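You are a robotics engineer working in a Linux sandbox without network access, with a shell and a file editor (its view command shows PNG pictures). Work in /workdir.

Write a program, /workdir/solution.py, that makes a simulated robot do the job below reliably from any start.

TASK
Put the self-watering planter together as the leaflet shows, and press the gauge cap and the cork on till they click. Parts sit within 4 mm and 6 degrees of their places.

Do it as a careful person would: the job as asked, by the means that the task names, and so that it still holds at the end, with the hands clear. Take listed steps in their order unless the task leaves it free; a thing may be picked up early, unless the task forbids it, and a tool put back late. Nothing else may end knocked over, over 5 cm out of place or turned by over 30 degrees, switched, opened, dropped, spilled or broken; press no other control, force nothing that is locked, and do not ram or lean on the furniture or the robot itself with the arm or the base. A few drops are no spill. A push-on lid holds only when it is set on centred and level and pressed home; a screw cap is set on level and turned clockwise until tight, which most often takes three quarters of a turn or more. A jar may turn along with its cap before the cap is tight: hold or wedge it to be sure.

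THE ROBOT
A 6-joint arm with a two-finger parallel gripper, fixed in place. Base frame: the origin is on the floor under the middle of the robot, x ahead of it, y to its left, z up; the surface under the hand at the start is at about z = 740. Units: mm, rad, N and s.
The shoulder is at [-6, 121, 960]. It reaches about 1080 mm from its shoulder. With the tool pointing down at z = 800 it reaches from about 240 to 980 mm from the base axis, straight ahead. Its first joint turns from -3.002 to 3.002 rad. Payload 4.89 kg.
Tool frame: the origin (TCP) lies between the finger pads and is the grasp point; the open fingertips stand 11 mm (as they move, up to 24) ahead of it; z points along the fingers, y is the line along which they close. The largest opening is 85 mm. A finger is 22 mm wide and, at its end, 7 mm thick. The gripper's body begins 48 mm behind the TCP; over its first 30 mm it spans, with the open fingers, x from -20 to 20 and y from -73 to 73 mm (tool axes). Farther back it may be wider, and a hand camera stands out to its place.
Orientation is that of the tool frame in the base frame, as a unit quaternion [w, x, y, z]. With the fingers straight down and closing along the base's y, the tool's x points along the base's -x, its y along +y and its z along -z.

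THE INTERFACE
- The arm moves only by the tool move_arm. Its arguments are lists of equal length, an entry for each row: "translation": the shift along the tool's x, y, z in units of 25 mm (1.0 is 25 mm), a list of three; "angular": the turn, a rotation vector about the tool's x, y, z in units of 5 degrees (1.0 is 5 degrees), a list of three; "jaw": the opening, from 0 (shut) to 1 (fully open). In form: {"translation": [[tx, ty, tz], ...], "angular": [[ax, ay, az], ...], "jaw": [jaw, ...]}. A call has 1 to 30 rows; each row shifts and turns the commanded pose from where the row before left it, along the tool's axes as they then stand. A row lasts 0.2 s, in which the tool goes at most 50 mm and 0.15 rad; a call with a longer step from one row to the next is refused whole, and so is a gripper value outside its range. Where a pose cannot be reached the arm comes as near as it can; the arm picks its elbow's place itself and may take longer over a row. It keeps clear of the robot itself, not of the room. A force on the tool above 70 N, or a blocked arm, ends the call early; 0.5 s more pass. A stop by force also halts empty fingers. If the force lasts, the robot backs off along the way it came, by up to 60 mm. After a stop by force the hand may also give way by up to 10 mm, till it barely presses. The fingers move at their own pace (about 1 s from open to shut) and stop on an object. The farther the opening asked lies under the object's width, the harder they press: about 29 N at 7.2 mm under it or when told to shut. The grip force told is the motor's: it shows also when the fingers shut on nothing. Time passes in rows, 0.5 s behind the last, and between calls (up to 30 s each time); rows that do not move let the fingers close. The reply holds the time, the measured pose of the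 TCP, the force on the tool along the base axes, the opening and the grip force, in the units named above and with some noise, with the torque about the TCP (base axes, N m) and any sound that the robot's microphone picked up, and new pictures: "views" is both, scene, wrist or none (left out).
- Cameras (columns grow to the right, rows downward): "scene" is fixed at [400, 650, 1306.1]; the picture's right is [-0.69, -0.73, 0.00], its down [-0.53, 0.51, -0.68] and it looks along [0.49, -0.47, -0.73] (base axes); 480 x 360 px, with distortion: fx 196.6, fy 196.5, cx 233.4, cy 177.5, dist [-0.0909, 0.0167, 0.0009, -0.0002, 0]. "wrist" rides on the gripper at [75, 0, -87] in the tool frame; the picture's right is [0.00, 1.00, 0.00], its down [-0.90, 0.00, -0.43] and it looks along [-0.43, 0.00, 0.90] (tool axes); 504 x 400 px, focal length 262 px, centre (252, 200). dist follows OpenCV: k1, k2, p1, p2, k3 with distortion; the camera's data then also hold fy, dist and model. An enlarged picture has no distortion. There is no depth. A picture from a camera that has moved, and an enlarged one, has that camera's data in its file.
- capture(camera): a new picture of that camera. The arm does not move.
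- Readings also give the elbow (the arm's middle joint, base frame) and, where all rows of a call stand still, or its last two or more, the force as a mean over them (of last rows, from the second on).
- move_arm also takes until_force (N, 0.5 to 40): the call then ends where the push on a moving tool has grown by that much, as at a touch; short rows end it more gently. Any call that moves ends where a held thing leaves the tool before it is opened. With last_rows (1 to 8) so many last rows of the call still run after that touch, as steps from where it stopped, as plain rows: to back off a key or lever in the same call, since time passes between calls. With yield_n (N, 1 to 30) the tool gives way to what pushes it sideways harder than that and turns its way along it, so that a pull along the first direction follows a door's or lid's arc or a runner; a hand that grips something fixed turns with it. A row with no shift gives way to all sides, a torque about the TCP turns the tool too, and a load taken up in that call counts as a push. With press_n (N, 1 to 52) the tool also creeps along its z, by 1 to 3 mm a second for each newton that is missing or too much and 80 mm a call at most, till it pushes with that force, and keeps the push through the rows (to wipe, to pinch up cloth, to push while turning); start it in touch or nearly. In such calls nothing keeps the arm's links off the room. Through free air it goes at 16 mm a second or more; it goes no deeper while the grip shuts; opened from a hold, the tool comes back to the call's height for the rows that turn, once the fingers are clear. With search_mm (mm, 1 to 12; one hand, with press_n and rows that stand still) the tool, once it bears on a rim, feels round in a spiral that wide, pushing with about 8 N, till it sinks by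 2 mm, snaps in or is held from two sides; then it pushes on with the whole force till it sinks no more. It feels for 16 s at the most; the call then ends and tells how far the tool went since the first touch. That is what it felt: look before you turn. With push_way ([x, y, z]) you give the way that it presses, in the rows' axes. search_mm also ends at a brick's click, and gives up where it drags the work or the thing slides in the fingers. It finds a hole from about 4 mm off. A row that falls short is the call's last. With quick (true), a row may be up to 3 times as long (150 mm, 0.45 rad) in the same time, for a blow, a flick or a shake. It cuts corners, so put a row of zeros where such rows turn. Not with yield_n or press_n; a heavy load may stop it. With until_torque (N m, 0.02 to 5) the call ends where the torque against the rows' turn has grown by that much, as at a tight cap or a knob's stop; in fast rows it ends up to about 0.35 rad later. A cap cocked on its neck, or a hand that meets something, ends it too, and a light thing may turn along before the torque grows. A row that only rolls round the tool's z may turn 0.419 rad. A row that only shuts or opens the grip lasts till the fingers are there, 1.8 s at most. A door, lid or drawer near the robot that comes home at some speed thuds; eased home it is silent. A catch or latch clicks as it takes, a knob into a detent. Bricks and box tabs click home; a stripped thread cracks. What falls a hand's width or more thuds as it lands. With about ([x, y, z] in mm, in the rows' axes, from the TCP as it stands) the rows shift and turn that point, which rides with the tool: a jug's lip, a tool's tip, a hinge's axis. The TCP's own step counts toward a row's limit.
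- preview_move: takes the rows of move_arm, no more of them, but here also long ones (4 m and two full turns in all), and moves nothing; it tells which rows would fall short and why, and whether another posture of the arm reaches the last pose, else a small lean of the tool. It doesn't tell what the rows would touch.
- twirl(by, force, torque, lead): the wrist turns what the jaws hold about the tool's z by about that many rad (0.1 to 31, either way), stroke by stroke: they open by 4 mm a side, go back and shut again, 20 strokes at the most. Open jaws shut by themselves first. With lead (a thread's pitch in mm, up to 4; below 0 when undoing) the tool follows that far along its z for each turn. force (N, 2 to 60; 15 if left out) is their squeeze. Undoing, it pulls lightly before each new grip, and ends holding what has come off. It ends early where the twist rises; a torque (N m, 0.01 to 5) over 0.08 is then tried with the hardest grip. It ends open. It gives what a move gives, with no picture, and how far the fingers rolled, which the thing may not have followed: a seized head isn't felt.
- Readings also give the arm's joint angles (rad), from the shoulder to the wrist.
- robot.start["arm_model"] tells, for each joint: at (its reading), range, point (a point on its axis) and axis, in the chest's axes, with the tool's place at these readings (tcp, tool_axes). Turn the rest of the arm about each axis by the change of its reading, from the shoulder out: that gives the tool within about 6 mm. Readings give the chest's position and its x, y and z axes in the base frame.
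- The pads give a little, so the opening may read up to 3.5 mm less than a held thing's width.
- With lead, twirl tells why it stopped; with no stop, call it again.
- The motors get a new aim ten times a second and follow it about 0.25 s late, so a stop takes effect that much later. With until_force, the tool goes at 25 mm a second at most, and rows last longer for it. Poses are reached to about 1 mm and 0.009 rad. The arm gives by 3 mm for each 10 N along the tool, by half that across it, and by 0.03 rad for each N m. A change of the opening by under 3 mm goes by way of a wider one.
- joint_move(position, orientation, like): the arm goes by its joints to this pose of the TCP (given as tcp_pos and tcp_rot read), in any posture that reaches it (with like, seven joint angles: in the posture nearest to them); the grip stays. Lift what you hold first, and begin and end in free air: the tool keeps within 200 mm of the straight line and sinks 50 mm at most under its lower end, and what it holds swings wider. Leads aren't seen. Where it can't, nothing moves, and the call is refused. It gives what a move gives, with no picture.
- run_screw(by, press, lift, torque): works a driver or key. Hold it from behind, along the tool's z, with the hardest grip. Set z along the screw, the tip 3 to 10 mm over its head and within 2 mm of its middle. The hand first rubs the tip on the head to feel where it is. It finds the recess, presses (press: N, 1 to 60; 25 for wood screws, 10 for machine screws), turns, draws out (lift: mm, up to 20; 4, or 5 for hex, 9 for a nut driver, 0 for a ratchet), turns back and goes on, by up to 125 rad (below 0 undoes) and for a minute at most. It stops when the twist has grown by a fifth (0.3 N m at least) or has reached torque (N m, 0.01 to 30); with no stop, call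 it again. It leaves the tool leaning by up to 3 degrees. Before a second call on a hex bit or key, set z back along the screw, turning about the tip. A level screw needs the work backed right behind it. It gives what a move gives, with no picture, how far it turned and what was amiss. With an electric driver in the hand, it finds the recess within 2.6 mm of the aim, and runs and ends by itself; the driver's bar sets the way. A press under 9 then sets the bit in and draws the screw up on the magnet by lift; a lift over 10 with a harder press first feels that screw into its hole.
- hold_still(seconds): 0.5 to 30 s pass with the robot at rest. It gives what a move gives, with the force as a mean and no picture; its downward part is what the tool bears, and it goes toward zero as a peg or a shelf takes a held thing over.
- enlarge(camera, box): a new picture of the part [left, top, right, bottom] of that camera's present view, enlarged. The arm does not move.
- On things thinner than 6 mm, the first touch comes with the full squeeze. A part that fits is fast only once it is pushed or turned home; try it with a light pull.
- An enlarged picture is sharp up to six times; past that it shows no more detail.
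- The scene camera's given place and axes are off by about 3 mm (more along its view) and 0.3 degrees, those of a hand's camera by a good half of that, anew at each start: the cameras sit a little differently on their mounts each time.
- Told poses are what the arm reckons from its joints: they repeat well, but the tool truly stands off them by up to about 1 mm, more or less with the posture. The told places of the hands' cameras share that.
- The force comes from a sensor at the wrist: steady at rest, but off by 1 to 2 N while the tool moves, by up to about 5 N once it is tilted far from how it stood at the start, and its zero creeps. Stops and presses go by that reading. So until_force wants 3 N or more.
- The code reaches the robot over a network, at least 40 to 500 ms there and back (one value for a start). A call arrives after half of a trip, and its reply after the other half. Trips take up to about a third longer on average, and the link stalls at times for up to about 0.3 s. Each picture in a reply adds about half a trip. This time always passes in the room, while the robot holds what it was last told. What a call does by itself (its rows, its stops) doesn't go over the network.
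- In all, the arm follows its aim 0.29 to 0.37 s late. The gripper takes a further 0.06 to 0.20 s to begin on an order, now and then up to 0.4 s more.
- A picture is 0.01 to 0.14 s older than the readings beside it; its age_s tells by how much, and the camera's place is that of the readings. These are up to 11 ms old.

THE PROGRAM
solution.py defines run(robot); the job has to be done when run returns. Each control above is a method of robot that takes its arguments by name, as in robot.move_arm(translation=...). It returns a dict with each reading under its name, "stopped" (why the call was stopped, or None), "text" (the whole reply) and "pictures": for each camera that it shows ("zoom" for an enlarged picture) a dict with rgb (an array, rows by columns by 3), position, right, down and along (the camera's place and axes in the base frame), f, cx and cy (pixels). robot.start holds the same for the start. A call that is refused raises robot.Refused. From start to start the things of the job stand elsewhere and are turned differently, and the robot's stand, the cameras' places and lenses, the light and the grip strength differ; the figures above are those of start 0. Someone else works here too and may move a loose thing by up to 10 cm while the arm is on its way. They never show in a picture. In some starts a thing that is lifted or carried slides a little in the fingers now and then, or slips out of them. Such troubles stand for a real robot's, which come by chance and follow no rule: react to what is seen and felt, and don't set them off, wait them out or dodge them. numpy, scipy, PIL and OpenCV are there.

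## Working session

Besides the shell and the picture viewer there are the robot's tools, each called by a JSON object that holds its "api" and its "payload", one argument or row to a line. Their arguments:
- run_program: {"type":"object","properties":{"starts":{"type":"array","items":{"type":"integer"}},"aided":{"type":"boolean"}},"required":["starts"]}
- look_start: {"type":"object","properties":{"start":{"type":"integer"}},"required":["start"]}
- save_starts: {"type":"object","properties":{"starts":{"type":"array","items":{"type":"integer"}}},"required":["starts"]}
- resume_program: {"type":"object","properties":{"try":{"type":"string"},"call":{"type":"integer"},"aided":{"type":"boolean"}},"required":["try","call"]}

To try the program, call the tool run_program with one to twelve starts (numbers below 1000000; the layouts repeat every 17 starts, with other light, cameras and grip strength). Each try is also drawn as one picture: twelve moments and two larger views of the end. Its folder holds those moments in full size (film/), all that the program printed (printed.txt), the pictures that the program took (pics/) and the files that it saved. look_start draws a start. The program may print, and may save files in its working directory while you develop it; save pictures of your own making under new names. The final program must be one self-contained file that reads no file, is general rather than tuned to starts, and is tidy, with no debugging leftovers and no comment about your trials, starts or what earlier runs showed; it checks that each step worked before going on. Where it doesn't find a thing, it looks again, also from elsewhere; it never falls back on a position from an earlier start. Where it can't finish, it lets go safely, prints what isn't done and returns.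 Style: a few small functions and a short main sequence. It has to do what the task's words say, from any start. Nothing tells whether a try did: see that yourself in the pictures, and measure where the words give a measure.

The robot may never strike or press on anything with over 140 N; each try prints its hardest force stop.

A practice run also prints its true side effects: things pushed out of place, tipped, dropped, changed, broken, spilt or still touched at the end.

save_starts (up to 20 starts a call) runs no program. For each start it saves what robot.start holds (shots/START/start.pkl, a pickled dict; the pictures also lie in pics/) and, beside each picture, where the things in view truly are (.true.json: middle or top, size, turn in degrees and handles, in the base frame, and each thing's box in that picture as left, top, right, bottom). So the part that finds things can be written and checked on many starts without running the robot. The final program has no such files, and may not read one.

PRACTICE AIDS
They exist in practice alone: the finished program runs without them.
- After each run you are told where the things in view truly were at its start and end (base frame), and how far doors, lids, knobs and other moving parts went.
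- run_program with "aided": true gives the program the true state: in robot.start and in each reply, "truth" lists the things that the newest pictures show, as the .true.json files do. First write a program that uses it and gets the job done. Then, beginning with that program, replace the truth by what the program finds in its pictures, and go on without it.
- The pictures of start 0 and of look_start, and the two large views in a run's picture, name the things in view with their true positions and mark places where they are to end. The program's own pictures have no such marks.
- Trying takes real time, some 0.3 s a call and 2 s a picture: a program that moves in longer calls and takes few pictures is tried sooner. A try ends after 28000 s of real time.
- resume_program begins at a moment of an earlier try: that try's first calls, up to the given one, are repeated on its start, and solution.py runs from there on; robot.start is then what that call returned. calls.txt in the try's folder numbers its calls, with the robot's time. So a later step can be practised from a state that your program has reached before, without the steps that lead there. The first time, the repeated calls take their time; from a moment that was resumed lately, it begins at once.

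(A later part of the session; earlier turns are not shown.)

{"api": "run_program", "payload": {
  "starts": [122,123,124,125,126,127,128,129,130,131,132,133]
}}

```text
start 122: the program ran to its end; ended at 414 s after 198 calls; force stops 0; side effects: none; picture: runs/043_start122/film.png
truly, at the start (base frame, mm): clay wick middle [579.0, 605.0, 758.0], turned -129.0 degrees; bamboo cover middle [444.0, 367.0, 758.0], turned -26.0 degrees; green potted succulent middle [715.0, -51.0, 795.0], turned -95.0 degrees; orange potted succulent middle [526.0, 105.0, 782.0], turned 76.0 degrees; blue potted succulent middle [623.0, 7.0, 789.0], turned 66.0 degrees; gauge tube middle [581.0, -73.0, 788.0], turned -161.0 degrees; red float middle [792.0, -63.0, 803.0], turned -104.0 degrees; gauge cap middle [792.0, 678.0, 765.0], turned 44.0 degrees; filler cork middle [732.0, 564.0, 755.0], turned 141.0 degrees
truly, at the end (base frame, mm): bamboo cover middle [721.0, 250.0, 827.0], turned -90.0 degrees; green potted succulent middle [721.0, 357.0, 840.0], turned -50.0 degrees; orange potted succulent middle [721.0, 290.0, 827.0], turned 124.0 degrees; blue potted succulent middle [722.0, 222.0, 834.0], turned 111.0 degrees; gauge tube middle [721.0, 122.0, 805.0], turned -116.0 degrees; red float middle [721.0, 121.0, 818.0], turned -59.0 degrees; gauge cap middle [721.0, 122.0, 871.0], turned 75.0 degrees; filler cork middle [721.0, 167.0, 846.0], turned -173.0 degrees; ceramic trough middle [720.0, 250.0, 777.0], turned -90.0 degrees; planter leaflet middle [951.0, 339.0, 873.0], turned -104.0 degrees; gauge holder middle [800.0, -32.0, 758.0], turned -104.0 degrees

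start 123: the program ran to its end; ended at 436 s after 201 calls; force stops 0; side effects: none; picture: runs/043_start123/film.png
truly, at the start (base frame, mm): clay wick middle [648.0, 525.0, 758.0], turned 28.0 degrees; bamboo cover middle [437.0, 188.0, 758.0], turned -62.0 degrees; green potted succulent middle [639.0, 4.0, 795.0], turned -128.0 degrees; orange potted succulent middle [630.0, -142.0, 782.0], turned -71.0 degrees; blue potted succulent middle [721.0, -112.0, 789.0], turned 76.0 degrees; gauge tube middle [760.0, 327.0, 788.0], turned -149.0 degrees; red float middle [765.0, 16.0, 803.0], turned -89.0 degrees; gauge cap middle [766.0, 420.0, 765.0], turned -9.0 degrees; filler cork middle [455.0, 553.0, 755.0], turned 100.0 degrees; gauge holder middle [765.0, 48.0, 758.0], turned -89.0 degrees
truly, at the end (base frame, mm): bamboo cover middle [670.0, 250.0, 827.0], turned -90.0 degrees; green potted succulent middle [670.0, 359.0, 840.0], turned -83.0 degrees; orange potted succulent middle [670.0, 289.0, 827.0], turned -26.0 degrees; blue potted succulent middle [669.0, 222.0, 834.0], turned 121.0 degrees; gauge tube middle [670.0, 122.0, 805.0], turned -91.0 degrees; red float middle [670.0, 122.0, 818.0], turned -47.0 degrees; gauge cap middle [670.0, 122.0, 871.0], turned 15.0 degrees; filler cork middle [670.0, 167.0, 846.0], turned 146.0 degrees; ceramic trough middle [670.0, 250.0, 777.0], turned -90.0 degrees; gauge holder middle [765.0, 48.0, 758.0], turned -89.0 degrees; planter leaflet middle [938.0, 266.0, 873.0], turned -95.0 degrees

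start 124: the program ran to its end; ended at 436 s after 192 calls; force stops 0; side effects: none; picture: runs/043_start124/film.png
truly, at the start (base frame, mm): clay wick middle [482.0, 529.0, 758.0], turned -9.0 degrees; bamboo cover middle [548.0, 190.0, 758.0], turned -41.0 degrees; green potted succulent middle [779.0, 83.0, 795.0], turned 56.0 degrees; orange potted succulent middle [587.0, -15.0, 782.0], turned 34.0 degrees; blue potted succulent middle [695.0, -90.0, 789.0], turned -86.0 degrees; gauge tube middle [883.0, 357.0, 788.0], turned 168.0 degrees; red float middle [909.0, 26.0, 803.0], turned -62.0 degrees; gauge cap middle [632.0, 444.0, 765.0], turned 111.0 degrees; filler cork middle [813.0, 517.0, 755.0], turned 86.0 degrees; ceramic trough middle [770.0, 300.0, 777.0], turned -90.0 degrees; gauge holder middle [894.0, 54.0, 758.0], turned -62.0 degrees
truly, at the end (base frame, mm): bamboo cover middle [770.0, 301.0, 827.0], turned -90.0 degrees; green potted succulent middle [771.0, 408.0, 840.0], turned 85.0 degrees; orange potted succulent middle [771.0, 340.0, 827.0], turned 79.0 degrees; blue potted succulent middle [771.0, 272.0, 834.0], turned -42.0 degrees; gauge tube middle [771.0, 173.0, 805.0], turned -162.0 degrees; red float middle [771.0, 172.0, 818.0], turned -18.0 degrees; gauge cap middle [771.0, 173.0, 871.0], turned 156.0 degrees; filler cork middle [770.0, 218.0, 846.0], turned -109.0 degrees; ceramic trough middle [770.0, 300.0, 777.0], turned -90.0 degrees; gauge holder middle [894.0, 54.0, 758.0], turned -62.0 degrees; planter leaflet middle [1032.0, 421.0, 873.0], turned -89.0 degrees

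start 125: the program ran to its end; ended at 546 s after 240 calls; force stops 0; side effects: none; picture: runs/043_start125/film.png
truly, at the start (base frame, mm): clay wick middle [390.0, 564.0, 758.0], turned 138.0 degrees; bamboo cover middle [461.0, 214.0, 758.0], turned -79.0 degrees; green potted succulent middle [876.0, -92.0, 795.0], turned 141.0 degrees; orange potted succulent middle [683.0, -127.0, 782.0], turned 93.0 degrees; blue potted succulent middle [508.0, -60.0, 789.0], turned -99.0 degrees; gauge tube middle [714.0, -261.0, 788.0], turned -126.0 degrees; red float middle [773.0, -101.0, 803.0], turned -85.0 degrees; gauge cap middle [679.0, 463.0, 765.0], turned -53.0 degrees; filler cork middle [642.0, 399.0, 755.0], turned 4.0 degrees; ceramic trough middle [670.0, 150.0, 777.0], turned -90.0 degrees; gauge holder middle [770.0, -69.0, 758.0], turned -85.0 degrees
truly, at the end (base frame, mm): bamboo cover middle [670.0, 150.0, 827.0], turned -90.0 degrees; green potted succulent middle [671.0, 257.0, 840.0], turned -170.0 degrees; orange potted succulent middle [670.0, 189.0, 827.0], turned 138.0 degrees; blue potted succulent middle [671.0, 121.0, 834.0], turned -46.0 degrees; gauge tube middle [671.0, 22.0, 805.0], turned -92.0 degrees; red float middle [671.0, 21.0, 818.0], turned -40.0 degrees; gauge cap middle [671.0, 22.0, 871.0], turned -8.0 degrees; filler cork middle [671.0, 66.0, 846.0], turned 48.0 degrees; ceramic trough middle [670.0, 150.0, 777.0], turned -90.0 degrees; gauge holder middle [770.0, -69.0, 758.0], turned -85.0 degrees; planter leaflet middle [878.0, 318.0, 873.0], turned -80.0 degrees
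green: it is no longer where it was
blue: it slipped out of the fingers

start 126: the program ran to its end; ended at 471 s after 203 calls; force stops 0; side effects: none; picture: runs/043_start126/film.png
truly, at the start (base frame, mm): clay wick middle [796.0, 602.0, 758.0], turned 35.0 degrees; bamboo cover middle [432.0, 92.0, 758.0], turned 25.0 degrees; green potted succulent middle [654.0, -78.0, 795.0], turned 89.0 degrees; orange potted succulent middle [862.0, -108.0, 782.0], turned 178.0 degrees; blue potted succulent middle [489.0, -207.0, 789.0], turned 67.0 degrees; gauge tube middle [497.0, -104.0, 788.0], turned 118.0 degrees; red float middle [785.0, -51.0, 803.0], turned -88.0 degrees; gauge cap middle [384.0, 423.0, 765.0], turned -26.0 degrees; filler cork middle [523.0, 266.0, 755.0], turned -31.0 degrees
truly, at the end (base frame, mm): bamboo cover middle [671.0, 200.0, 827.0], turned -90.0 degrees; green potted succulent middle [671.0, 308.0, 840.0], turned 134.0 degrees; orange potted succulent middle [670.0, 239.0, 827.0], turned -136.0 degrees; blue potted succulent middle [672.0, 172.0, 834.0], turned 111.0 degrees; gauge tube middle [671.0, 72.0, 805.0], turned 162.0 degrees; red float middle [671.0, 71.0, 818.0], turned -43.0 degrees; gauge cap middle [671.0, 72.0, 871.0], turned 16.0 degrees; filler cork middle [671.0, 117.0, 846.0], turned 11.0 degrees; ceramic trough middle [670.0, 200.0, 777.0], turned -90.0 degrees; gauge holder middle [784.0, -19.0, 758.0], turned -88.0 degrees; planter leaflet middle [939.0, 204.0, 873.0], turned -91.0 degrees

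start 127: the program ran to its end; ended at 710 s after 290 calls; force stops 0; side effects: none; picture: runs/043_start127/film.png
truly, at the start (base frame, mm): clay wick middle [498.0, 693.0, 758.0], turned 141.0 degrees; bamboo cover middle [421.0, 309.0, 758.0], turned -118.0 degrees; green potted succulent middle [839.0, -56.0, 795.0], turned 16.0 degrees; orange potted succulent middle [421.0, -14.0, 782.0], turned 154.0 degrees; blue potted succulent middle [451.0, 90.0, 789.0], turned 19.0 degrees; gauge tube middle [770.0, 365.0, 788.0], turned -16.0 degrees; red float middle [620.0, -11.0, 803.0], turned -94.0 degrees; gauge cap middle [735.0, 563.0, 765.0], turned -171.0 degrees; filler cork middle [674.0, 508.0, 755.0], turned 168.0 degrees; ceramic trough middle [670.0, 300.0, 777.0], turned -90.0 degrees; gauge holder middle [623.0, 20.0, 758.0], turned -94.0 degrees
truly, at the end (base frame, mm): bamboo cover middle [670.0, 301.0, 827.0], turned -90.0 degrees; green potted succulent middle [670.0, 408.0, 840.0], turned 58.0 degrees; orange potted succulent middle [671.0, 340.0, 827.0], turned -167.0 degrees; blue potted succulent middle [671.0, 272.0, 834.0], turned 64.0 degrees; gauge tube middle [671.0, 173.0, 805.0], turned 29.0 degrees; red float middle [672.0, 172.0, 818.0], turned -50.0 degrees; gauge cap middle [671.0, 173.0, 871.0], turned -126.0 degrees; filler cork middle [671.0, 218.0, 846.0], turned -28.0 degrees; ceramic trough middle [670.0, 300.0, 777.0], turned -90.0 degrees; gauge holder middle [623.0, 20.0, 758.0], turned -94.0 degrees; planter leaflet middle [911.0, 434.0, 873.0], turned -90.0 degrees
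wick: it slipped out of the fingers
wick: it slipped out of the fingers
wick: it slipped out of the fingers

start 128: the program ran to its end; ended at 586 s after 221 calls; force stops 0; side effects: none; picture: runs/043_start128/film.png
truly, at the start (base frame, mm): clay wick middle [718.0, 648.0, 758.0], turned -87.0 degrees; bamboo cover middle [510.0, 271.0, 758.0], turned 146.0 degrees; green potted succulent middle [895.0, -88.0, 795.0], turned 35.0 degrees; orange potted succulent middle [538.0, -13.0, 782.0], turned 38.0 degrees; blue potted succulent middle [765.0, -133.0, 789.0], turned 52.0 degrees; gauge tube middle [869.0, 106.0, 788.0], turned -38.0 degrees; red float middle [777.0, -25.0, 803.0], turned -99.0 degrees; gauge cap middle [587.0, 435.0, 765.0], turned 62.0 degrees; filler cork middle [814.0, 448.0, 755.0], turned 104.0 degrees; ceramic trough middle [770.0, 250.0, 777.0], turned -90.0 degrees; gauge holder middle [783.0, 7.0, 758.0], turned -99.0 degrees
truly, at the end (base frame, mm): bamboo cover middle [771.0, 250.0, 827.0], turned -90.0 degrees; green potted succulent middle [771.0, 357.0, 840.0], turned 81.0 degrees; orange potted succulent middle [771.0, 290.0, 827.0], turned 79.0 degrees; blue potted succulent middle [771.0, 222.0, 834.0], turned 101.0 degrees; gauge tube middle [771.0, 121.0, 805.0], turned 7.0 degrees; red float middle [771.0, 121.0, 818.0], turned -55.0 degrees; gauge cap middle [771.0, 121.0, 871.0], turned 108.0 degrees; filler cork middle [771.0, 167.0, 845.0], turned -77.0 degrees; ceramic trough middle [770.0, 250.0, 777.0], turned -90.0 degrees; gauge holder middle [783.0, 7.0, 758.0], turned -99.0 degrees; planter leaflet middle [960.0, 380.0, 873.0], turned -88.0 degrees
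cap: it is no longer where it was

start 129: the program ran to its end; ended at 438 s after 195 calls; force stops 0; side effects: none; picture: runs/043_start129/film.png
truly, at the start (base frame, mm): clay wick middle [737.0, 499.0, 758.0], turned 30.0 degrees; bamboo cover middle [500.0, 170.0, 758.0], turned -28.0 degrees; green potted succulent middle [879.0, 152.0, 795.0], turned 82.0 degrees; orange potted succulent middle [661.0, -114.0, 782.0], turned 126.0 degrees; blue potted succulent middle [874.0, -188.0, 789.0], turned -118.0 degrees; gauge tube middle [606.0, 20.0, 788.0], turned -168.0 degrees; red float middle [839.0, -63.0, 803.0], turned -94.0 degrees; gauge cap middle [566.0, 471.0, 765.0], turned -91.0 degrees; filler cork middle [863.0, 397.0, 755.0], turned -78.0 degrees
truly, at the end (base frame, mm): bamboo cover middle [771.0, 200.0, 827.0], turned -90.0 degrees; green potted succulent middle [771.0, 309.0, 840.0], turned 143.0 degrees; orange potted succulent middle [771.0, 239.0, 827.0], turned 171.0 degrees; blue potted succulent middle [771.0, 171.0, 834.0], turned -78.0 degrees; gauge tube middle [771.0, 72.0, 805.0], turned -123.0 degrees; red float middle [771.0, 71.0, 818.0], turned -50.0 degrees; gauge cap middle [771.0, 72.0, 871.0], turned -45.0 degrees; filler cork middle [771.0, 117.0, 846.0], turned -5.0 degrees; ceramic trough middle [770.0, 200.0, 777.0], turned -90.0 degrees; gauge holder middle [841.0, -32.0, 758.0], turned -94.0 degrees; planter leaflet middle [1044.0, 218.0, 873.0], turned -87.0 degrees

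start 130: the program ran to its end; ended at 445 s after 207 calls; force stops 0; side effects: none; picture: runs/043_start130/film.png
truly, at the start (base frame, mm): clay wick middle [623.0, 606.0, 758.0], turned 9.0 degrees; bamboo cover middle [474.0, 392.0, 758.0], turned 179.0 degrees; green potted succulent middle [472.0, 167.0, 795.0], turned -7.0 degrees; orange potted succulent middle [558.0, 205.0, 782.0], turned 27.0 degrees; blue potted succulent middle [533.0, -4.0, 789.0], turned -151.0 degrees; gauge tube middle [738.0, -127.0, 788.0], turned -40.0 degrees; red float middle [806.0, -9.0, 803.0], turned -88.0 degrees; gauge cap middle [818.0, 338.0, 765.0], turned -127.0 degrees; filler cork middle [827.0, 521.0, 755.0], turned -157.0 degrees; ceramic trough middle [720.0, 300.0, 777.0], turned -90.0 degrees
truly, at the end (base frame, mm): bamboo cover middle [720.0, 299.0, 827.0], turned -90.0 degrees; green potted succulent middle [720.0, 408.0, 840.0], turned 36.0 degrees; orange potted succulent middle [720.0, 339.0, 827.0], turned 72.0 degrees; blue potted succulent middle [720.0, 271.0, 834.0], turned -105.0 degrees; gauge tube middle [721.0, 172.0, 805.0], turned 5.0 degrees; red float middle [720.0, 171.0, 818.0], turned -43.0 degrees; gauge cap middle [721.0, 172.0, 871.0], turned -7.0 degrees; filler cork middle [720.0, 216.0, 846.0], turned -81.0 degrees; ceramic trough middle [720.0, 300.0, 777.0], turned -90.0 degrees; gauge holder middle [806.0, 23.0, 758.0], turned -88.0 degrees; planter leaflet middle [968.0, 417.0, 873.0], turned -90.0 degrees

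start 131: the program ran to its end; ended at 478 s after 218 calls; force stops 0; side effects: none; picture: runs/043_start131/film.png
truly, at the start (base frame, mm): clay wick middle [634.0, 560.0, 758.0], turned -88.0 degrees; bamboo cover middle [494.0, 276.0, 758.0], turned -85.0 degrees; green potted succulent middle [625.0, 54.0, 795.0], turned 85.0 degrees; orange potted succulent middle [871.0, 175.0, 782.0], turned -78.0 degrees; blue potted succulent middle [766.0, 62.0, 789.0], turned -121.0 degrees; gauge tube middle [739.0, -84.0, 788.0], turned 35.0 degrees; red float middle [908.0, 16.0, 803.0], turned -84.0 degrees; gauge cap middle [859.0, 519.0, 765.0], turned -33.0 degrees; filler cork middle [547.0, 611.0, 755.0], turned 55.0 degrees
truly, at the end (base frame, mm): bamboo cover middle [770.0, 300.0, 827.0], turned -90.0 degrees; green potted succulent middle [770.0, 408.0, 840.0], turned 143.0 degrees; orange potted succulent middle [771.0, 340.0, 827.0], turned -3.0 degrees; blue potted succulent middle [771.0, 273.0, 834.0], turned -79.0 degrees; gauge tube middle [770.0, 173.0, 805.0], turned 80.0 degrees; red float middle [770.0, 172.0, 818.0], turned -39.0 degrees; gauge cap middle [770.0, 173.0, 871.0], turned 42.0 degrees; filler cork middle [770.0, 217.0, 846.0], turned 99.0 degrees; ceramic trough middle [770.0, 300.0, 777.0], turned -90.0 degrees; gauge holder middle [905.0, 48.0, 758.0], turned -84.0 degrees; planter leaflet middle [1033.0, 414.0, 873.0], turned -88.0 degrees
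green: it is no longer where it was

start 132: the program ran to its end; ended at 513 s after 232 calls; force stops 0; side effects: none; picture: runs/043_start132/film.png
truly, at the start (base frame, mm): clay wick middle [614.0, 526.0, 758.0], turned 91.0 degrees; bamboo cover middle [477.0, 186.0, 758.0], turned -119.0 degrees; green potted succulent middle [667.0, -13.0, 795.0], turned -77.0 degrees; orange potted succulent middle [915.0, 63.0, 782.0], turned -152.0 degrees; blue potted succulent middle [570.0, -166.0, 789.0], turned 81.0 degrees; gauge tube middle [821.0, 317.0, 788.0], turned 53.0 degrees; red float middle [795.0, -22.0, 803.0], turned -93.0 degrees; gauge cap middle [789.0, 462.0, 765.0], turned 65.0 degrees; filler cork middle [810.0, 542.0, 755.0], turned -112.0 degrees
truly, at the end (base frame, mm): bamboo cover middle [720.0, 251.0, 827.0], turned -90.0 degrees; green potted succulent middle [720.0, 359.0, 840.0], turned -32.0 degrees; orange potted succulent middle [720.0, 291.0, 827.0], turned 56.0 degrees; blue potted succulent middle [719.0, 223.0, 834.0], turned 125.0 degrees; gauge tube middle [720.0, 123.0, 805.0], turned 99.0 degrees; red float middle [720.0, 124.0, 818.0], turned -47.0 degrees; gauge cap middle [720.0, 123.0, 871.0], turned 132.0 degrees; filler cork middle [720.0, 168.0, 846.0], turned -67.0 degrees; ceramic trough middle [720.0, 250.0, 777.0], turned -90.0 degrees; gauge holder middle [797.0, 10.0, 758.0], turned -93.0 degrees; planter leaflet middle [969.0, 363.0, 873.0], turned -93.0 degrees
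orange: it slipped out of the fingers

start 133: the program ran to its end; ended at 436 s after 199 calls; force stops 0; side effects: none; picture: runs/043_start133/film.png
truly, at the start (base frame, mm): clay wick middle [611.0, 627.0, 758.0], turned 6.0 degrees; bamboo cover middle [630.0, 195.0, 758.0], turned -73.0 degrees; green potted succulent middle [782.0, -40.0, 795.0], turned 122.0 degrees; orange potted succulent middle [547.0, -48.0, 782.0], turned 28.0 degrees; blue potted succulent middle [723.0, -136.0, 789.0], turned -24.0 degrees; gauge tube middle [916.0, 1.0, 788.0], turned 166.0 degrees; red float middle [1005.0, 4.0, 803.0], turned -85.0 degrees; gauge cap middle [695.0, 524.0, 765.0], turned 74.0 degrees; filler cork middle [689.0, 458.0, 755.0], turned 104.0 degrees; ceramic trough middle [820.0, 200.0, 777.0], turned -90.0 degrees
truly, at the end (base frame, mm): bamboo cover middle [820.0, 200.0, 827.0], turned -90.0 degrees; green potted succulent middle [820.0, 308.0, 840.0], turned 167.0 degrees; orange potted succulent middle [820.0, 240.0, 827.0], turned 77.0 degrees; blue potted succulent middle [820.0, 171.0, 834.0], turned 20.0 degrees; gauge tube middle [820.0, 72.0, 805.0], turned -150.0 degrees; red float middle [820.0, 72.0, 818.0], turned -25.0 degrees; gauge cap middle [820.0, 72.0, 871.0], turned 119.0 degrees; filler cork middle [819.0, 117.0, 846.0], turned 149.0 degrees; ceramic trough middle [820.0, 200.0, 777.0], turned -90.0 degrees; gauge holder middle [1003.0, 36.0, 758.0], turned -85.0 degrees; planter leaflet middle [1070.0, 361.0, 873.0], turned -97.0 degrees
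```

```bash
cd /workdir && md5sum solution.py dev/v6.py && wc -l solution.py && python3 dev/lint.py; ls runs | tail -15; ls runs/043_start127 runs/043_start127/film
```

```text
9b7d869aab785aa17309e99dad4c2179  solution.py
9b7d869aab785aa17309e99dad4c2179  dev/v6.py
1317 solution.py
long []
triple blank []
unused def run
longest [(24, 'take'), (23, 'install'), (22, 'follow'), (21, 'put_in'), (21, '__init__'), (20, 'draw_out')]
[]
042_start78
042_start79
042_start80
043_start122
043_start123
043_start124
043_start125
043_start126
043_start127
043_start128
043_start129
043_start130
043_start131
043_start132
043_start133
runs/043_start127:
calls.txt
film
film.png
pics
printed.txt
solution.py

runs/043_start127/film:
00_0s.png
01_41s.png
02_69s.png
03_121s.png
04_152s.png
05_222s.png
06_282s.png
07_361s.png
08_430s.png
09_508s.png
10_627s.png
11_710s.png
```

```bash
cd /workdir && for s in 122 123 124 125 126 127 128 129 130 131 132 133; do echo "== $s"; cat runs/043_start$s/printed.txt | tail -20; done
```

```text
== 122
== 123
== 124
== 125
green: it is no longer where it was
blue: it slipped out of the fingers
== 126
== 127
wick: it slipped out of the fingers
wick: it slipped out of the fingers
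wick: it slipped out of the fingers
== 128
cap: it is no longer where it was
== 129
== 130
== 131
green: it is no longer where it was
== 132
orange: it slipped out of the fingers
== 133
```

View /workdir/runs/043_start127/film.png

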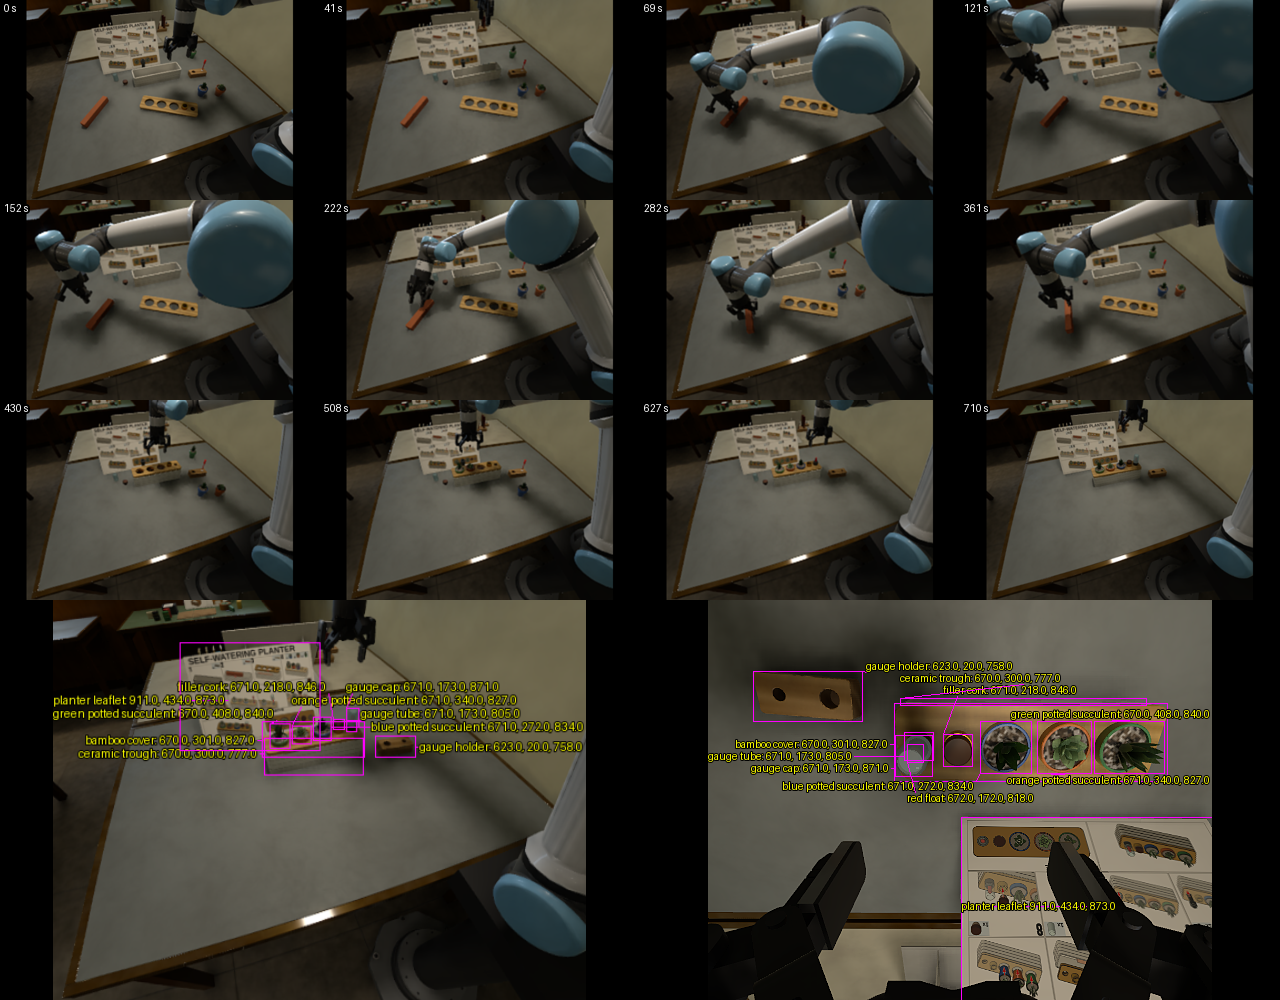

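View /workdir/runs/043_start125/film.png

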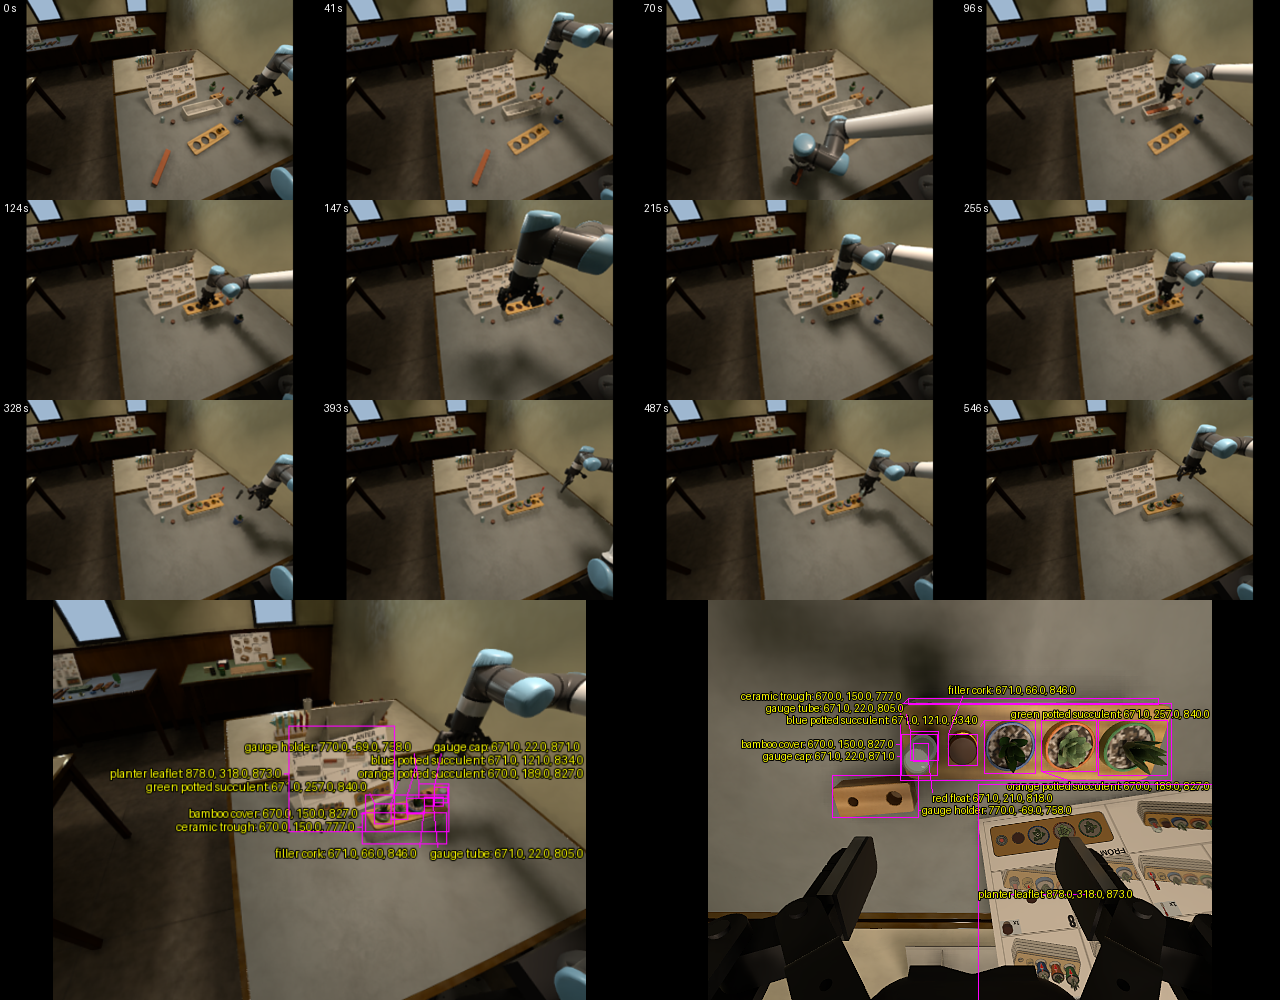

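View /workdir/runs/043_start132/film.png

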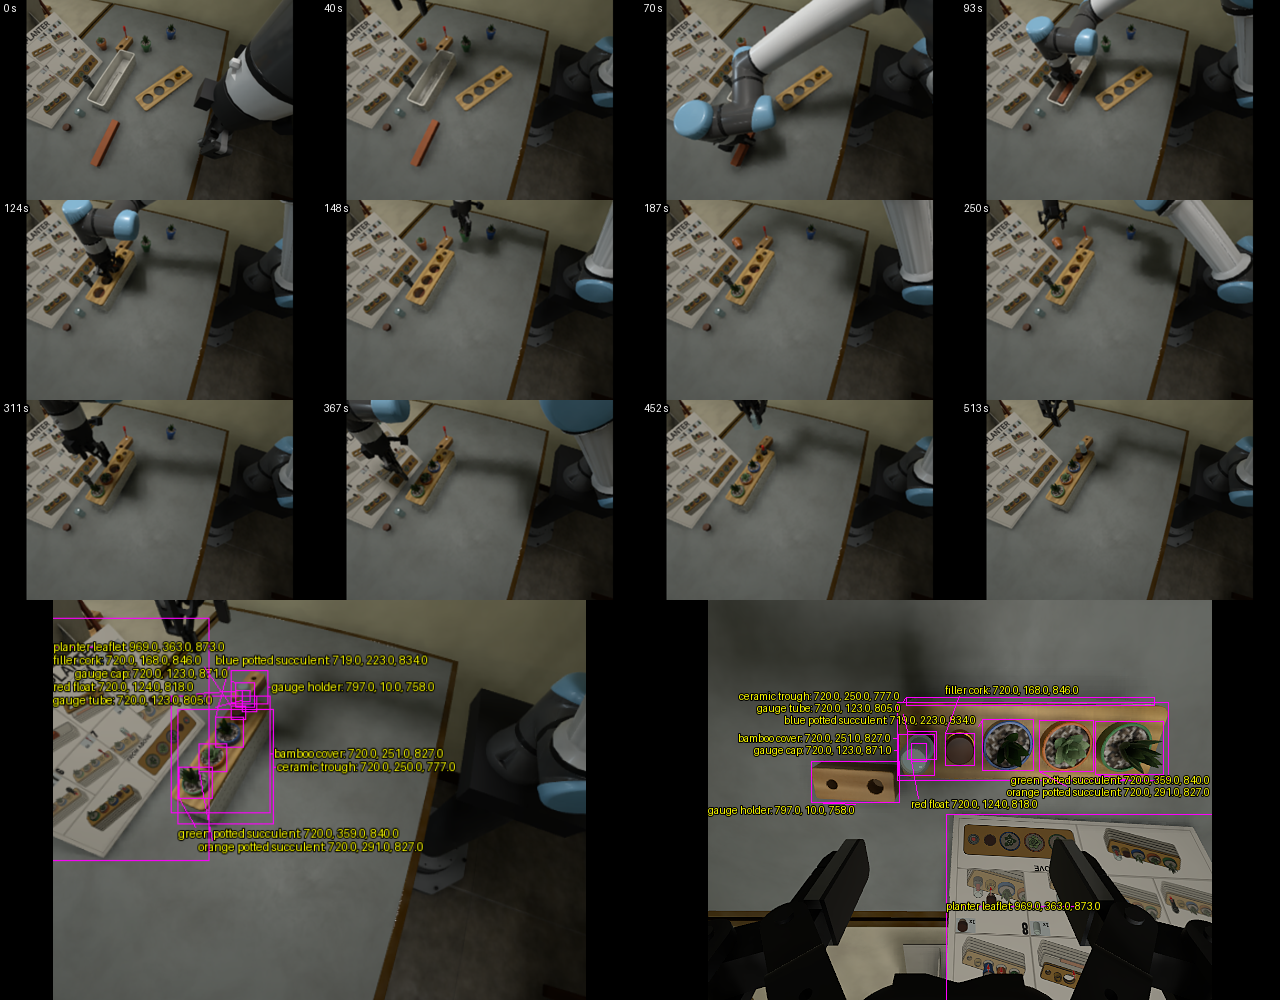

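```bash
cd /workdir && head -5 runs/043_start127/calls.txt | cut -c1-250; for s in 122 123 124 125 126 127 128 129 130 131 132 133; do echo "$s: calls $(wc -l < runs/043_start$s/calls.txt) click-lines $(grep -ci click runs/043_start$s/calls.txt) thud-lines $(grep -ci thud runs/043_start$s/calls.txt) pics $(ls runs/043_start$s/pics/*.png | wc -l) $(md5sum < runs/043_start$s/solution.py | cut -c1-8)"; done; grep -n -i "click" solution.py; sed -n '/^def install/,$p' solution.py
```

```text
1 1.7 s move_arm
2 4.0 s move_arm
3 4.0 s enlarge
4 7.6 s move_arm
5 7.7 s enlarge
122: calls 198 click-lines 0 thud-lines 0 pics 58 9b7d869a
123: calls 201 click-lines 0 thud-lines 0 pics 58 9b7d869a
124: calls 192 click-lines 0 thud-lines 0 pics 58 9b7d869a
125: calls 240 click-lines 0 thud-lines 0 pics 74 9b7d869a
126: calls 203 click-lines 0 thud-lines 0 pics 58 9b7d869a
127: calls 290 click-lines 0 thud-lines 0 pics 86 9b7d869a
128: calls 221 click-lines 0 thud-lines 0 pics 66 9b7d869a
129: calls 195 click-lines 0 thud-lines 0 pics 58 9b7d869a
130: calls 207 click-lines 0 thud-lines 0 pics 60 9b7d869a
131: calls 218 click-lines 0 thud-lines 0 pics 66 9b7d869a
132: calls 232 click-lines 0 thud-lines 0 pics 68 9b7d869a
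133: calls 199 click-lines 0 thud-lines 0 pics 58 9b7d869a
718:        self.part, self.held, self.span, self.clicked = None, None, None, False
728:        self.clicked |= any(sound in str(reply.get("heard")) for sound in ("snap", "click"))
971:    clicks: bool = False
982:    "cap": Step("tube", (0, 88), 8, 30.4, 20, slack=5, clicks=True),
983:    "cork": Step("cover", (83, 22), 14, 31.4, 15.5, clicks=True),
1140:    hand.part, hand.held, hand.span, hand.clicked = name, grip.held, hand.width, False
1200:        return hand.clicked or hand.pose[2, 3] - goal[2, 3] < gap
1205:        if within(step.slack if step.clicks else 1.5):
1224:    """Takes a standing part to its place, presses it on if it is to click, and lets go of it there."""
1238:    if step.clicks:
1242:    if step.clicks and not hand.clicked:
1256:    seated = max(np.hypot(x, y), z) < 4 and (hand.clicked if STEPS[name].clicks else lean_of(pose) < 6)
def install(hand, scene, name):
    """Works on one part until it is seen in its place."""
    for _ in range(10):
        try:
            free_hand(hand, scene)
            found = name in scene or locate(hand, scene, name)
            if found and name == "cover" and lean_of(scene[name]) > 90:
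                break
            if found and name in FALLEN and lean_of(scene[name]) > 30:
                stand_up(hand, scene, name)
                continue
            if found:
                put_in(hand, scene, name)
            if is_seated(hand, scene, name):
                scene.planter.append(name)
                return
            if not found and name not in scene:
                break
        except Blocked:
            raise
        except Trouble as trouble:
            print(f"{name}: {trouble}")
    raise Trouble(f"the {name} could not be put in")


def withdraw(hand, scene):
    """Leaves the hand empty and well above the table."""
    with suppress(Trouble):
        free_hand(hand, scene)
    with suppress(Trouble):
        if hand.part:
            let_down(hand)
    with suppress(Trouble):
        hand.move(raised(hand.pose, 1050))


def run(robot):
    hand, scene = Hand(robot), Scene()
    try:
        explore(hand, scene)
        calibrate(hand, scene)
        for name in STEPS:
            install(hand, scene, name)
    except Trouble as trouble:
        print(f"Stopped: {trouble}. Not done: {', '.join(name for name in STEPS if name not in scene.planter)}.")
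    finally:
        withdraw(hand, scene)
```

```bash
cd /workdir && ls runs/043_start127/pics | head -150 | tr '\n' ' '; echo; cat runs/043_start127/pics/$(ls runs/043_start127/pics | grep wrist.json | head -1)
```

```text
000_scene.json 000_scene.png 000_wrist.json 000_wrist.png 003_zoom.json 003_zoom.png 006_zoom.json 006_zoom.png 008_zoom.json 008_zoom.png 011_zoom.json 011_zoom.png 014_zoom.json 014_zoom.png 016_zoom.json 016_zoom.png 019_zoom.json 019_zoom.png 021_zoom.json 021_zoom.png 024_zoom.json 024_zoom.png 026_zoom.json 026_zoom.png 027_zoom.json 027_zoom.png 030_zoom.json 030_zoom.png 039_zoom.json 039_zoom.png 042_zoom.json 042_zoom.png 045_zoom.json 045_zoom.png 047_zoom.json 047_zoom.png 050_zoom.json 050_zoom.png 052_zoom.json 052_zoom.png 055_zoom.json 055_zoom.png 058_zoom.json 058_zoom.png 066_zoom.json 066_zoom.png 069_zoom.json 069_zoom.png 071_zoom.json 071_zoom.png 073_zoom.json 073_zoom.png 076_zoom.json 076_zoom.png 078_zoom.json 078_zoom.png 080_zoom.json 080_zoom.png 083_zoom.json 083_zoom.png 090_zoom.json 090_zoom.png 097_zoom.json 097_zoom.png 103_zoom.json 103_zoom.png 110_zoom.json 110_zoom.png 118_zoom.json 118_zoom.png 120_zoom.json 120_zoom.png 123_zoom.json 123_zoom.png 126_zoom.json 126_zoom.png 129_zoom.json 129_zoom.png 131_zoom.json 131_zoom.png 133_zoom.json 133_zoom.png 136_zoom.json 136_zoom.png 142_zoom.json 142_zoom.png 144_zoom.json 144_zoom.png 152_zoom.json 152_zoom.png 154_zoom.json 154_zoom.png 156_zoom.json 156_zoom.png 163_zoom.json 163_zoom.png 165_zoom.json 165_zoom.png 171_zoom.json 171_zoom.png 174_zoom.json 174_zoom.png 178_zoom.json 178_zoom.png 184_zoom.json 184_zoom.png 186_zoom.json 186_zoom.png 194_zoom.json 194_zoom.png 196_zoom.json 196_zoom.png 198_zoom.json 198_zoom.png 205_zoom.json 205_zoom.png 207_zoom.json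 207_zoom.png 213_zoom.json 213_zoom.png 216_zoom.json 216_zoom.png 220_zoom.json 220_zoom.png 226_zoom.json 226_zoom.png 228_zoom.json 228_zoom.png 235_zoom.json 235_zoom.png 237_zoom.json 237_zoom.png 239_zoom.json 239_zoom.png 245_zoom.json 245_zoom.png 247_zoom.json 247_zoom.png 255_zoom.json 255_zoom.png 257_zoom.json 257_zoom.png 259_zoom.json 259_zoom.png 266_zoom.json 266_zoom.png 268_zoom.json 268_zoom.png 275_zoom.json 275_zoom.png 
{"position": [427.3, 249.0, 1083.1], "right": [-0.0, 1.0, 0.0015], "down": [0.9024, -0.0006, 0.4309], "along": [0.4309, 0.0013, -0.9024], "f": 261.9, "cx": 252.0, "cy": 200.0, "age_s": 0.035}
```

```bash
cd /workdir && sed -n 1224,1262p solution.py; for s in 122 123 124 125 126 128 129 130 131 132 133; do echo "$s: $(ls runs/043_start$s/pics | grep zoom.png | sed 's/_zoom.png//' | sed -n 10,22p | tr '\n' ' ')"; done
python3 - <<'E'
from PIL import Image, ImageDraw
import glob
rows=[]
for s in range(122,134):
    f=sorted(glob.glob(f'runs/043_start{s}/pics/*_zoom.png'))
    rows.append((s, f[39:45] if s==127 else f[12:18]))
W,H=210,160
im=Image.new('RGB',(W*6,H*12))
d=ImageDraw.Draw(im)
for r,(s,fs) in enumerate(rows):
    for c,p in enumerate(fs):
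        t=Image.open(p).convert('RGB'); t.thumbnail((W,H)); im.paste(t,(c*W,r*H)); d.text((c*W+2,r*H+2),f'{s} {p.split("/")[-1][:3]}',fill='yellow')
im.save('dev/wick_check_index.png')
E
```

```text
    """Takes a standing part to its place, presses it on if it is to click, and lets go of it there."""
    step = STEPS[name]
    grips = upright_grips(name, scene[name])
    take(hand, scene, name, choose_grip(scene, name, grips, lambda grip: placing(scene, name, grip.held)))
    for attempt in range(4):
        bring(hand, scene, name)
        hand.move(shift(z=step.entry + 30) @ placing(scene, name, hand.held)[0], pace=25)
        measure_held(hand, scene)
        goal = placing(scene, name, hand.held)[0]
        if insert(hand, step, goal, attempt):
            break
        hand.lift(goal[2, 3] + step.entry + 40 - hand.pose[2, 3])
    else:
        raise Trouble("it won't go in")
    if step.clicks:
        hand.press(25, 10)
    hand.grip(step.width + 7)
    hand.lift(goal[2, 3] + step.entry + 40 - hand.pose[2, 3])
    if step.clicks and not hand.clicked:
        press_on_top(hand, scene, name)


def is_seated(hand, scene, name):
    """Looks at a part's place from two sides; tells whether the part sits there as it should."""
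    seat = seat_of(scene, name)
    points = corners(name, seat)
    views = [view_from(hand, scene, *place_of(seat)[:2], points[:, 2].max() + 90, yaw, points) for yaw in (90, 0)]
    middle = shift(*apply(seat, (0, 0, STEPS[name].height)))
    pose, share = fit(views, name, seat, scene, middle, (5, 5, 6, 4, 4, 0 if is_round(name) else 2), 8)
    if share < 0.5:
        return False
    x, y, z = place_of(inv(middle) @ pose @ inv(seat) @ middle)
    seated = max(np.hypot(x, y), z) < 4 and (hand.clicked if STEPS[name].clicks else lean_of(pose) < 6)
    scene[name] = seat if seated else pose
    return seated


# ---------------------------------------------------------------- the job

122: 026 027 030 038 040 049 052 054 062 064 072 075 077 
123: 026 027 030 038 040 050 052 055 062 065 076 079 081 
124: 026 027 030 038 040 050 053 055 063 065 073 075 078 
125: 026 027 031 039 041 050 053 055 063 065 073 075 078 
126: 026 027 030 038 040 051 053 056 064 066 074 076 079 
128: 027 028 032 040 042 052 055 058 066 068 076 078 083 
129: 026 027 030 038 040 051 053 056 063 066 073 076 078 
130: 026 027 030 038 040 054 057 066 069 071 079 081 088 
131: 027 028 031 038 041 050 053 055 063 065 073 075 079 
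132: 026 027 030 039 041 050 053 055 063 065 073 075 078 
133: 026 027 030 038 040 050 053 055 063 065 073 075 078 
```

View /workdir/dev/wick_check_index.png

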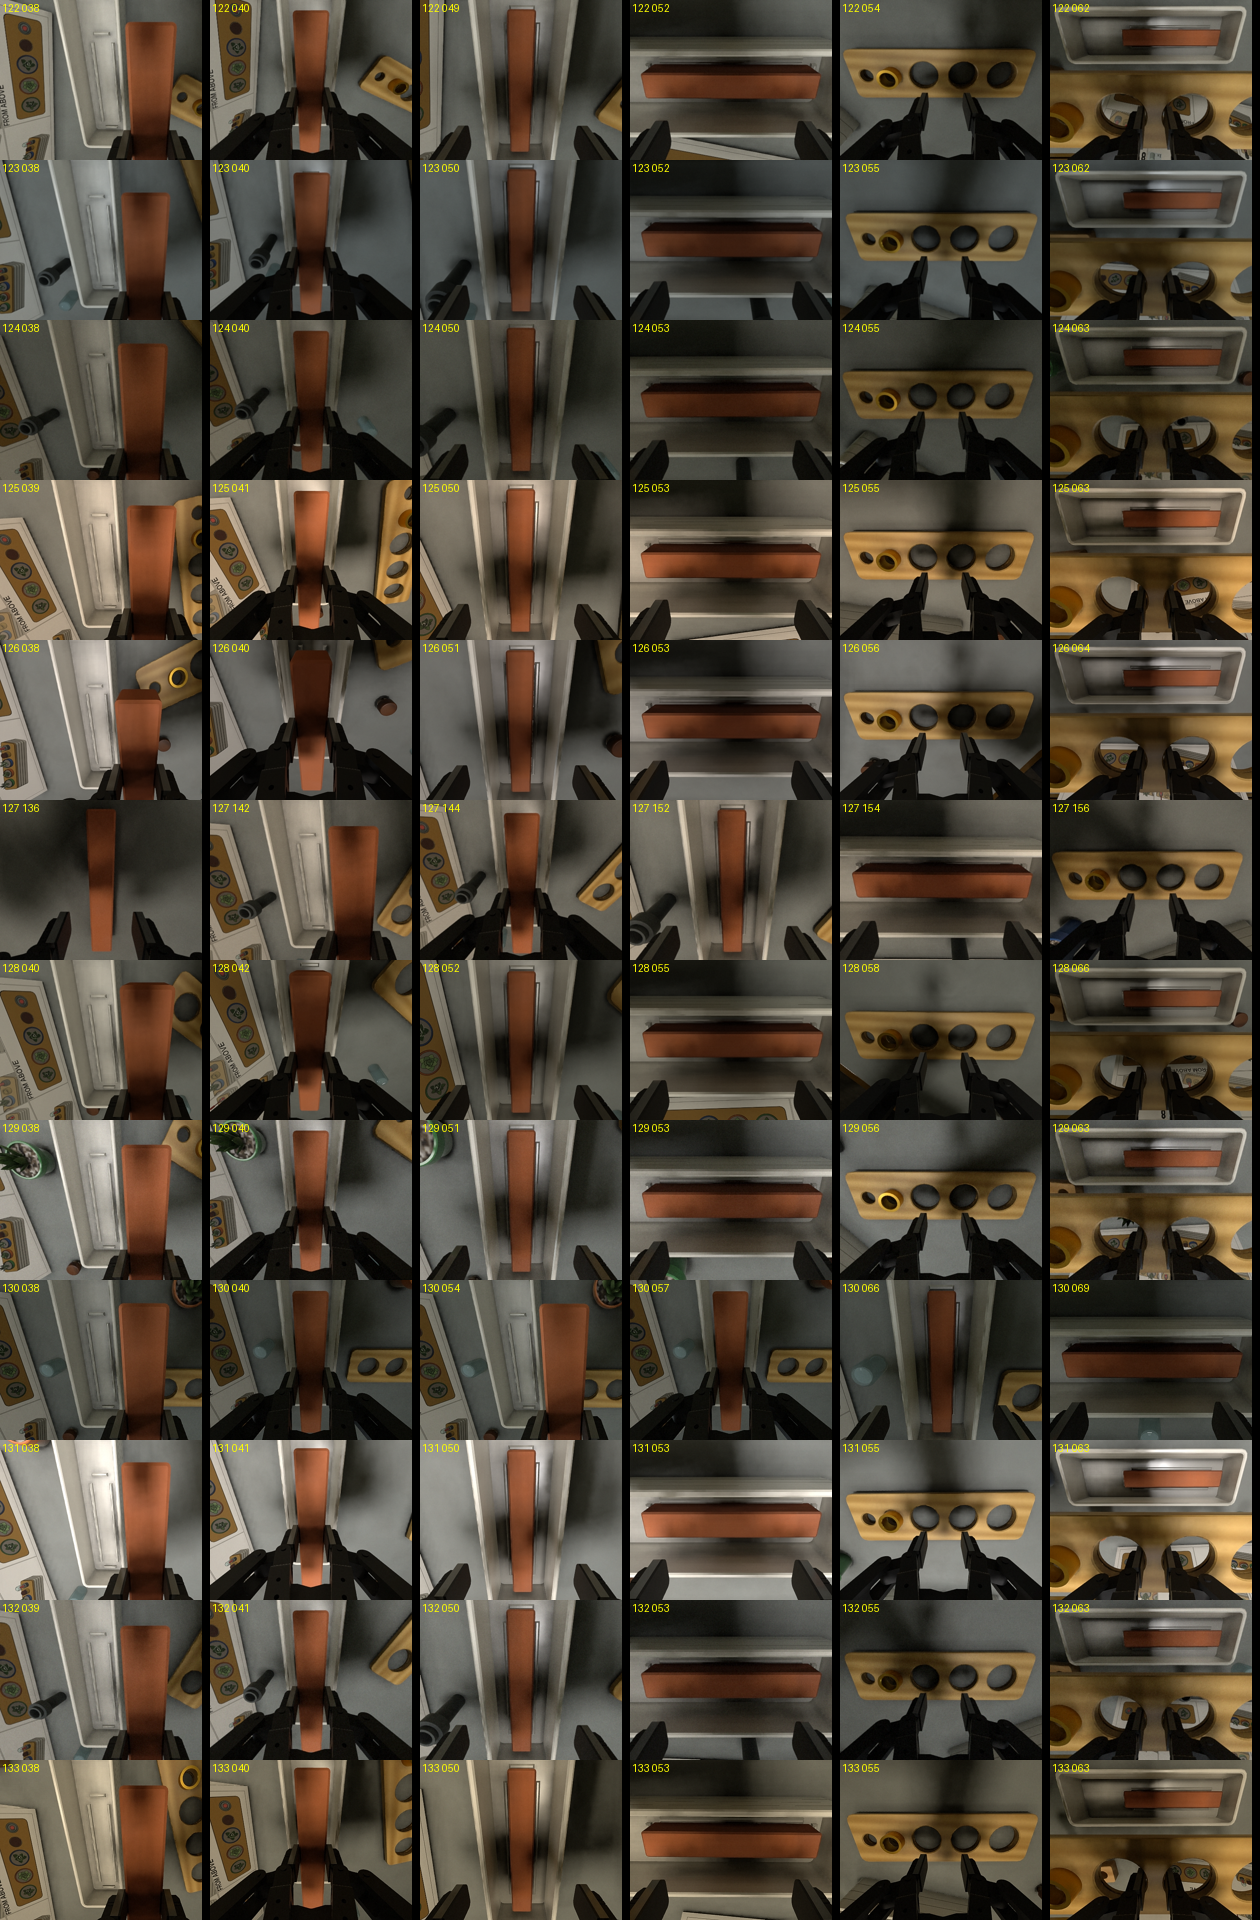

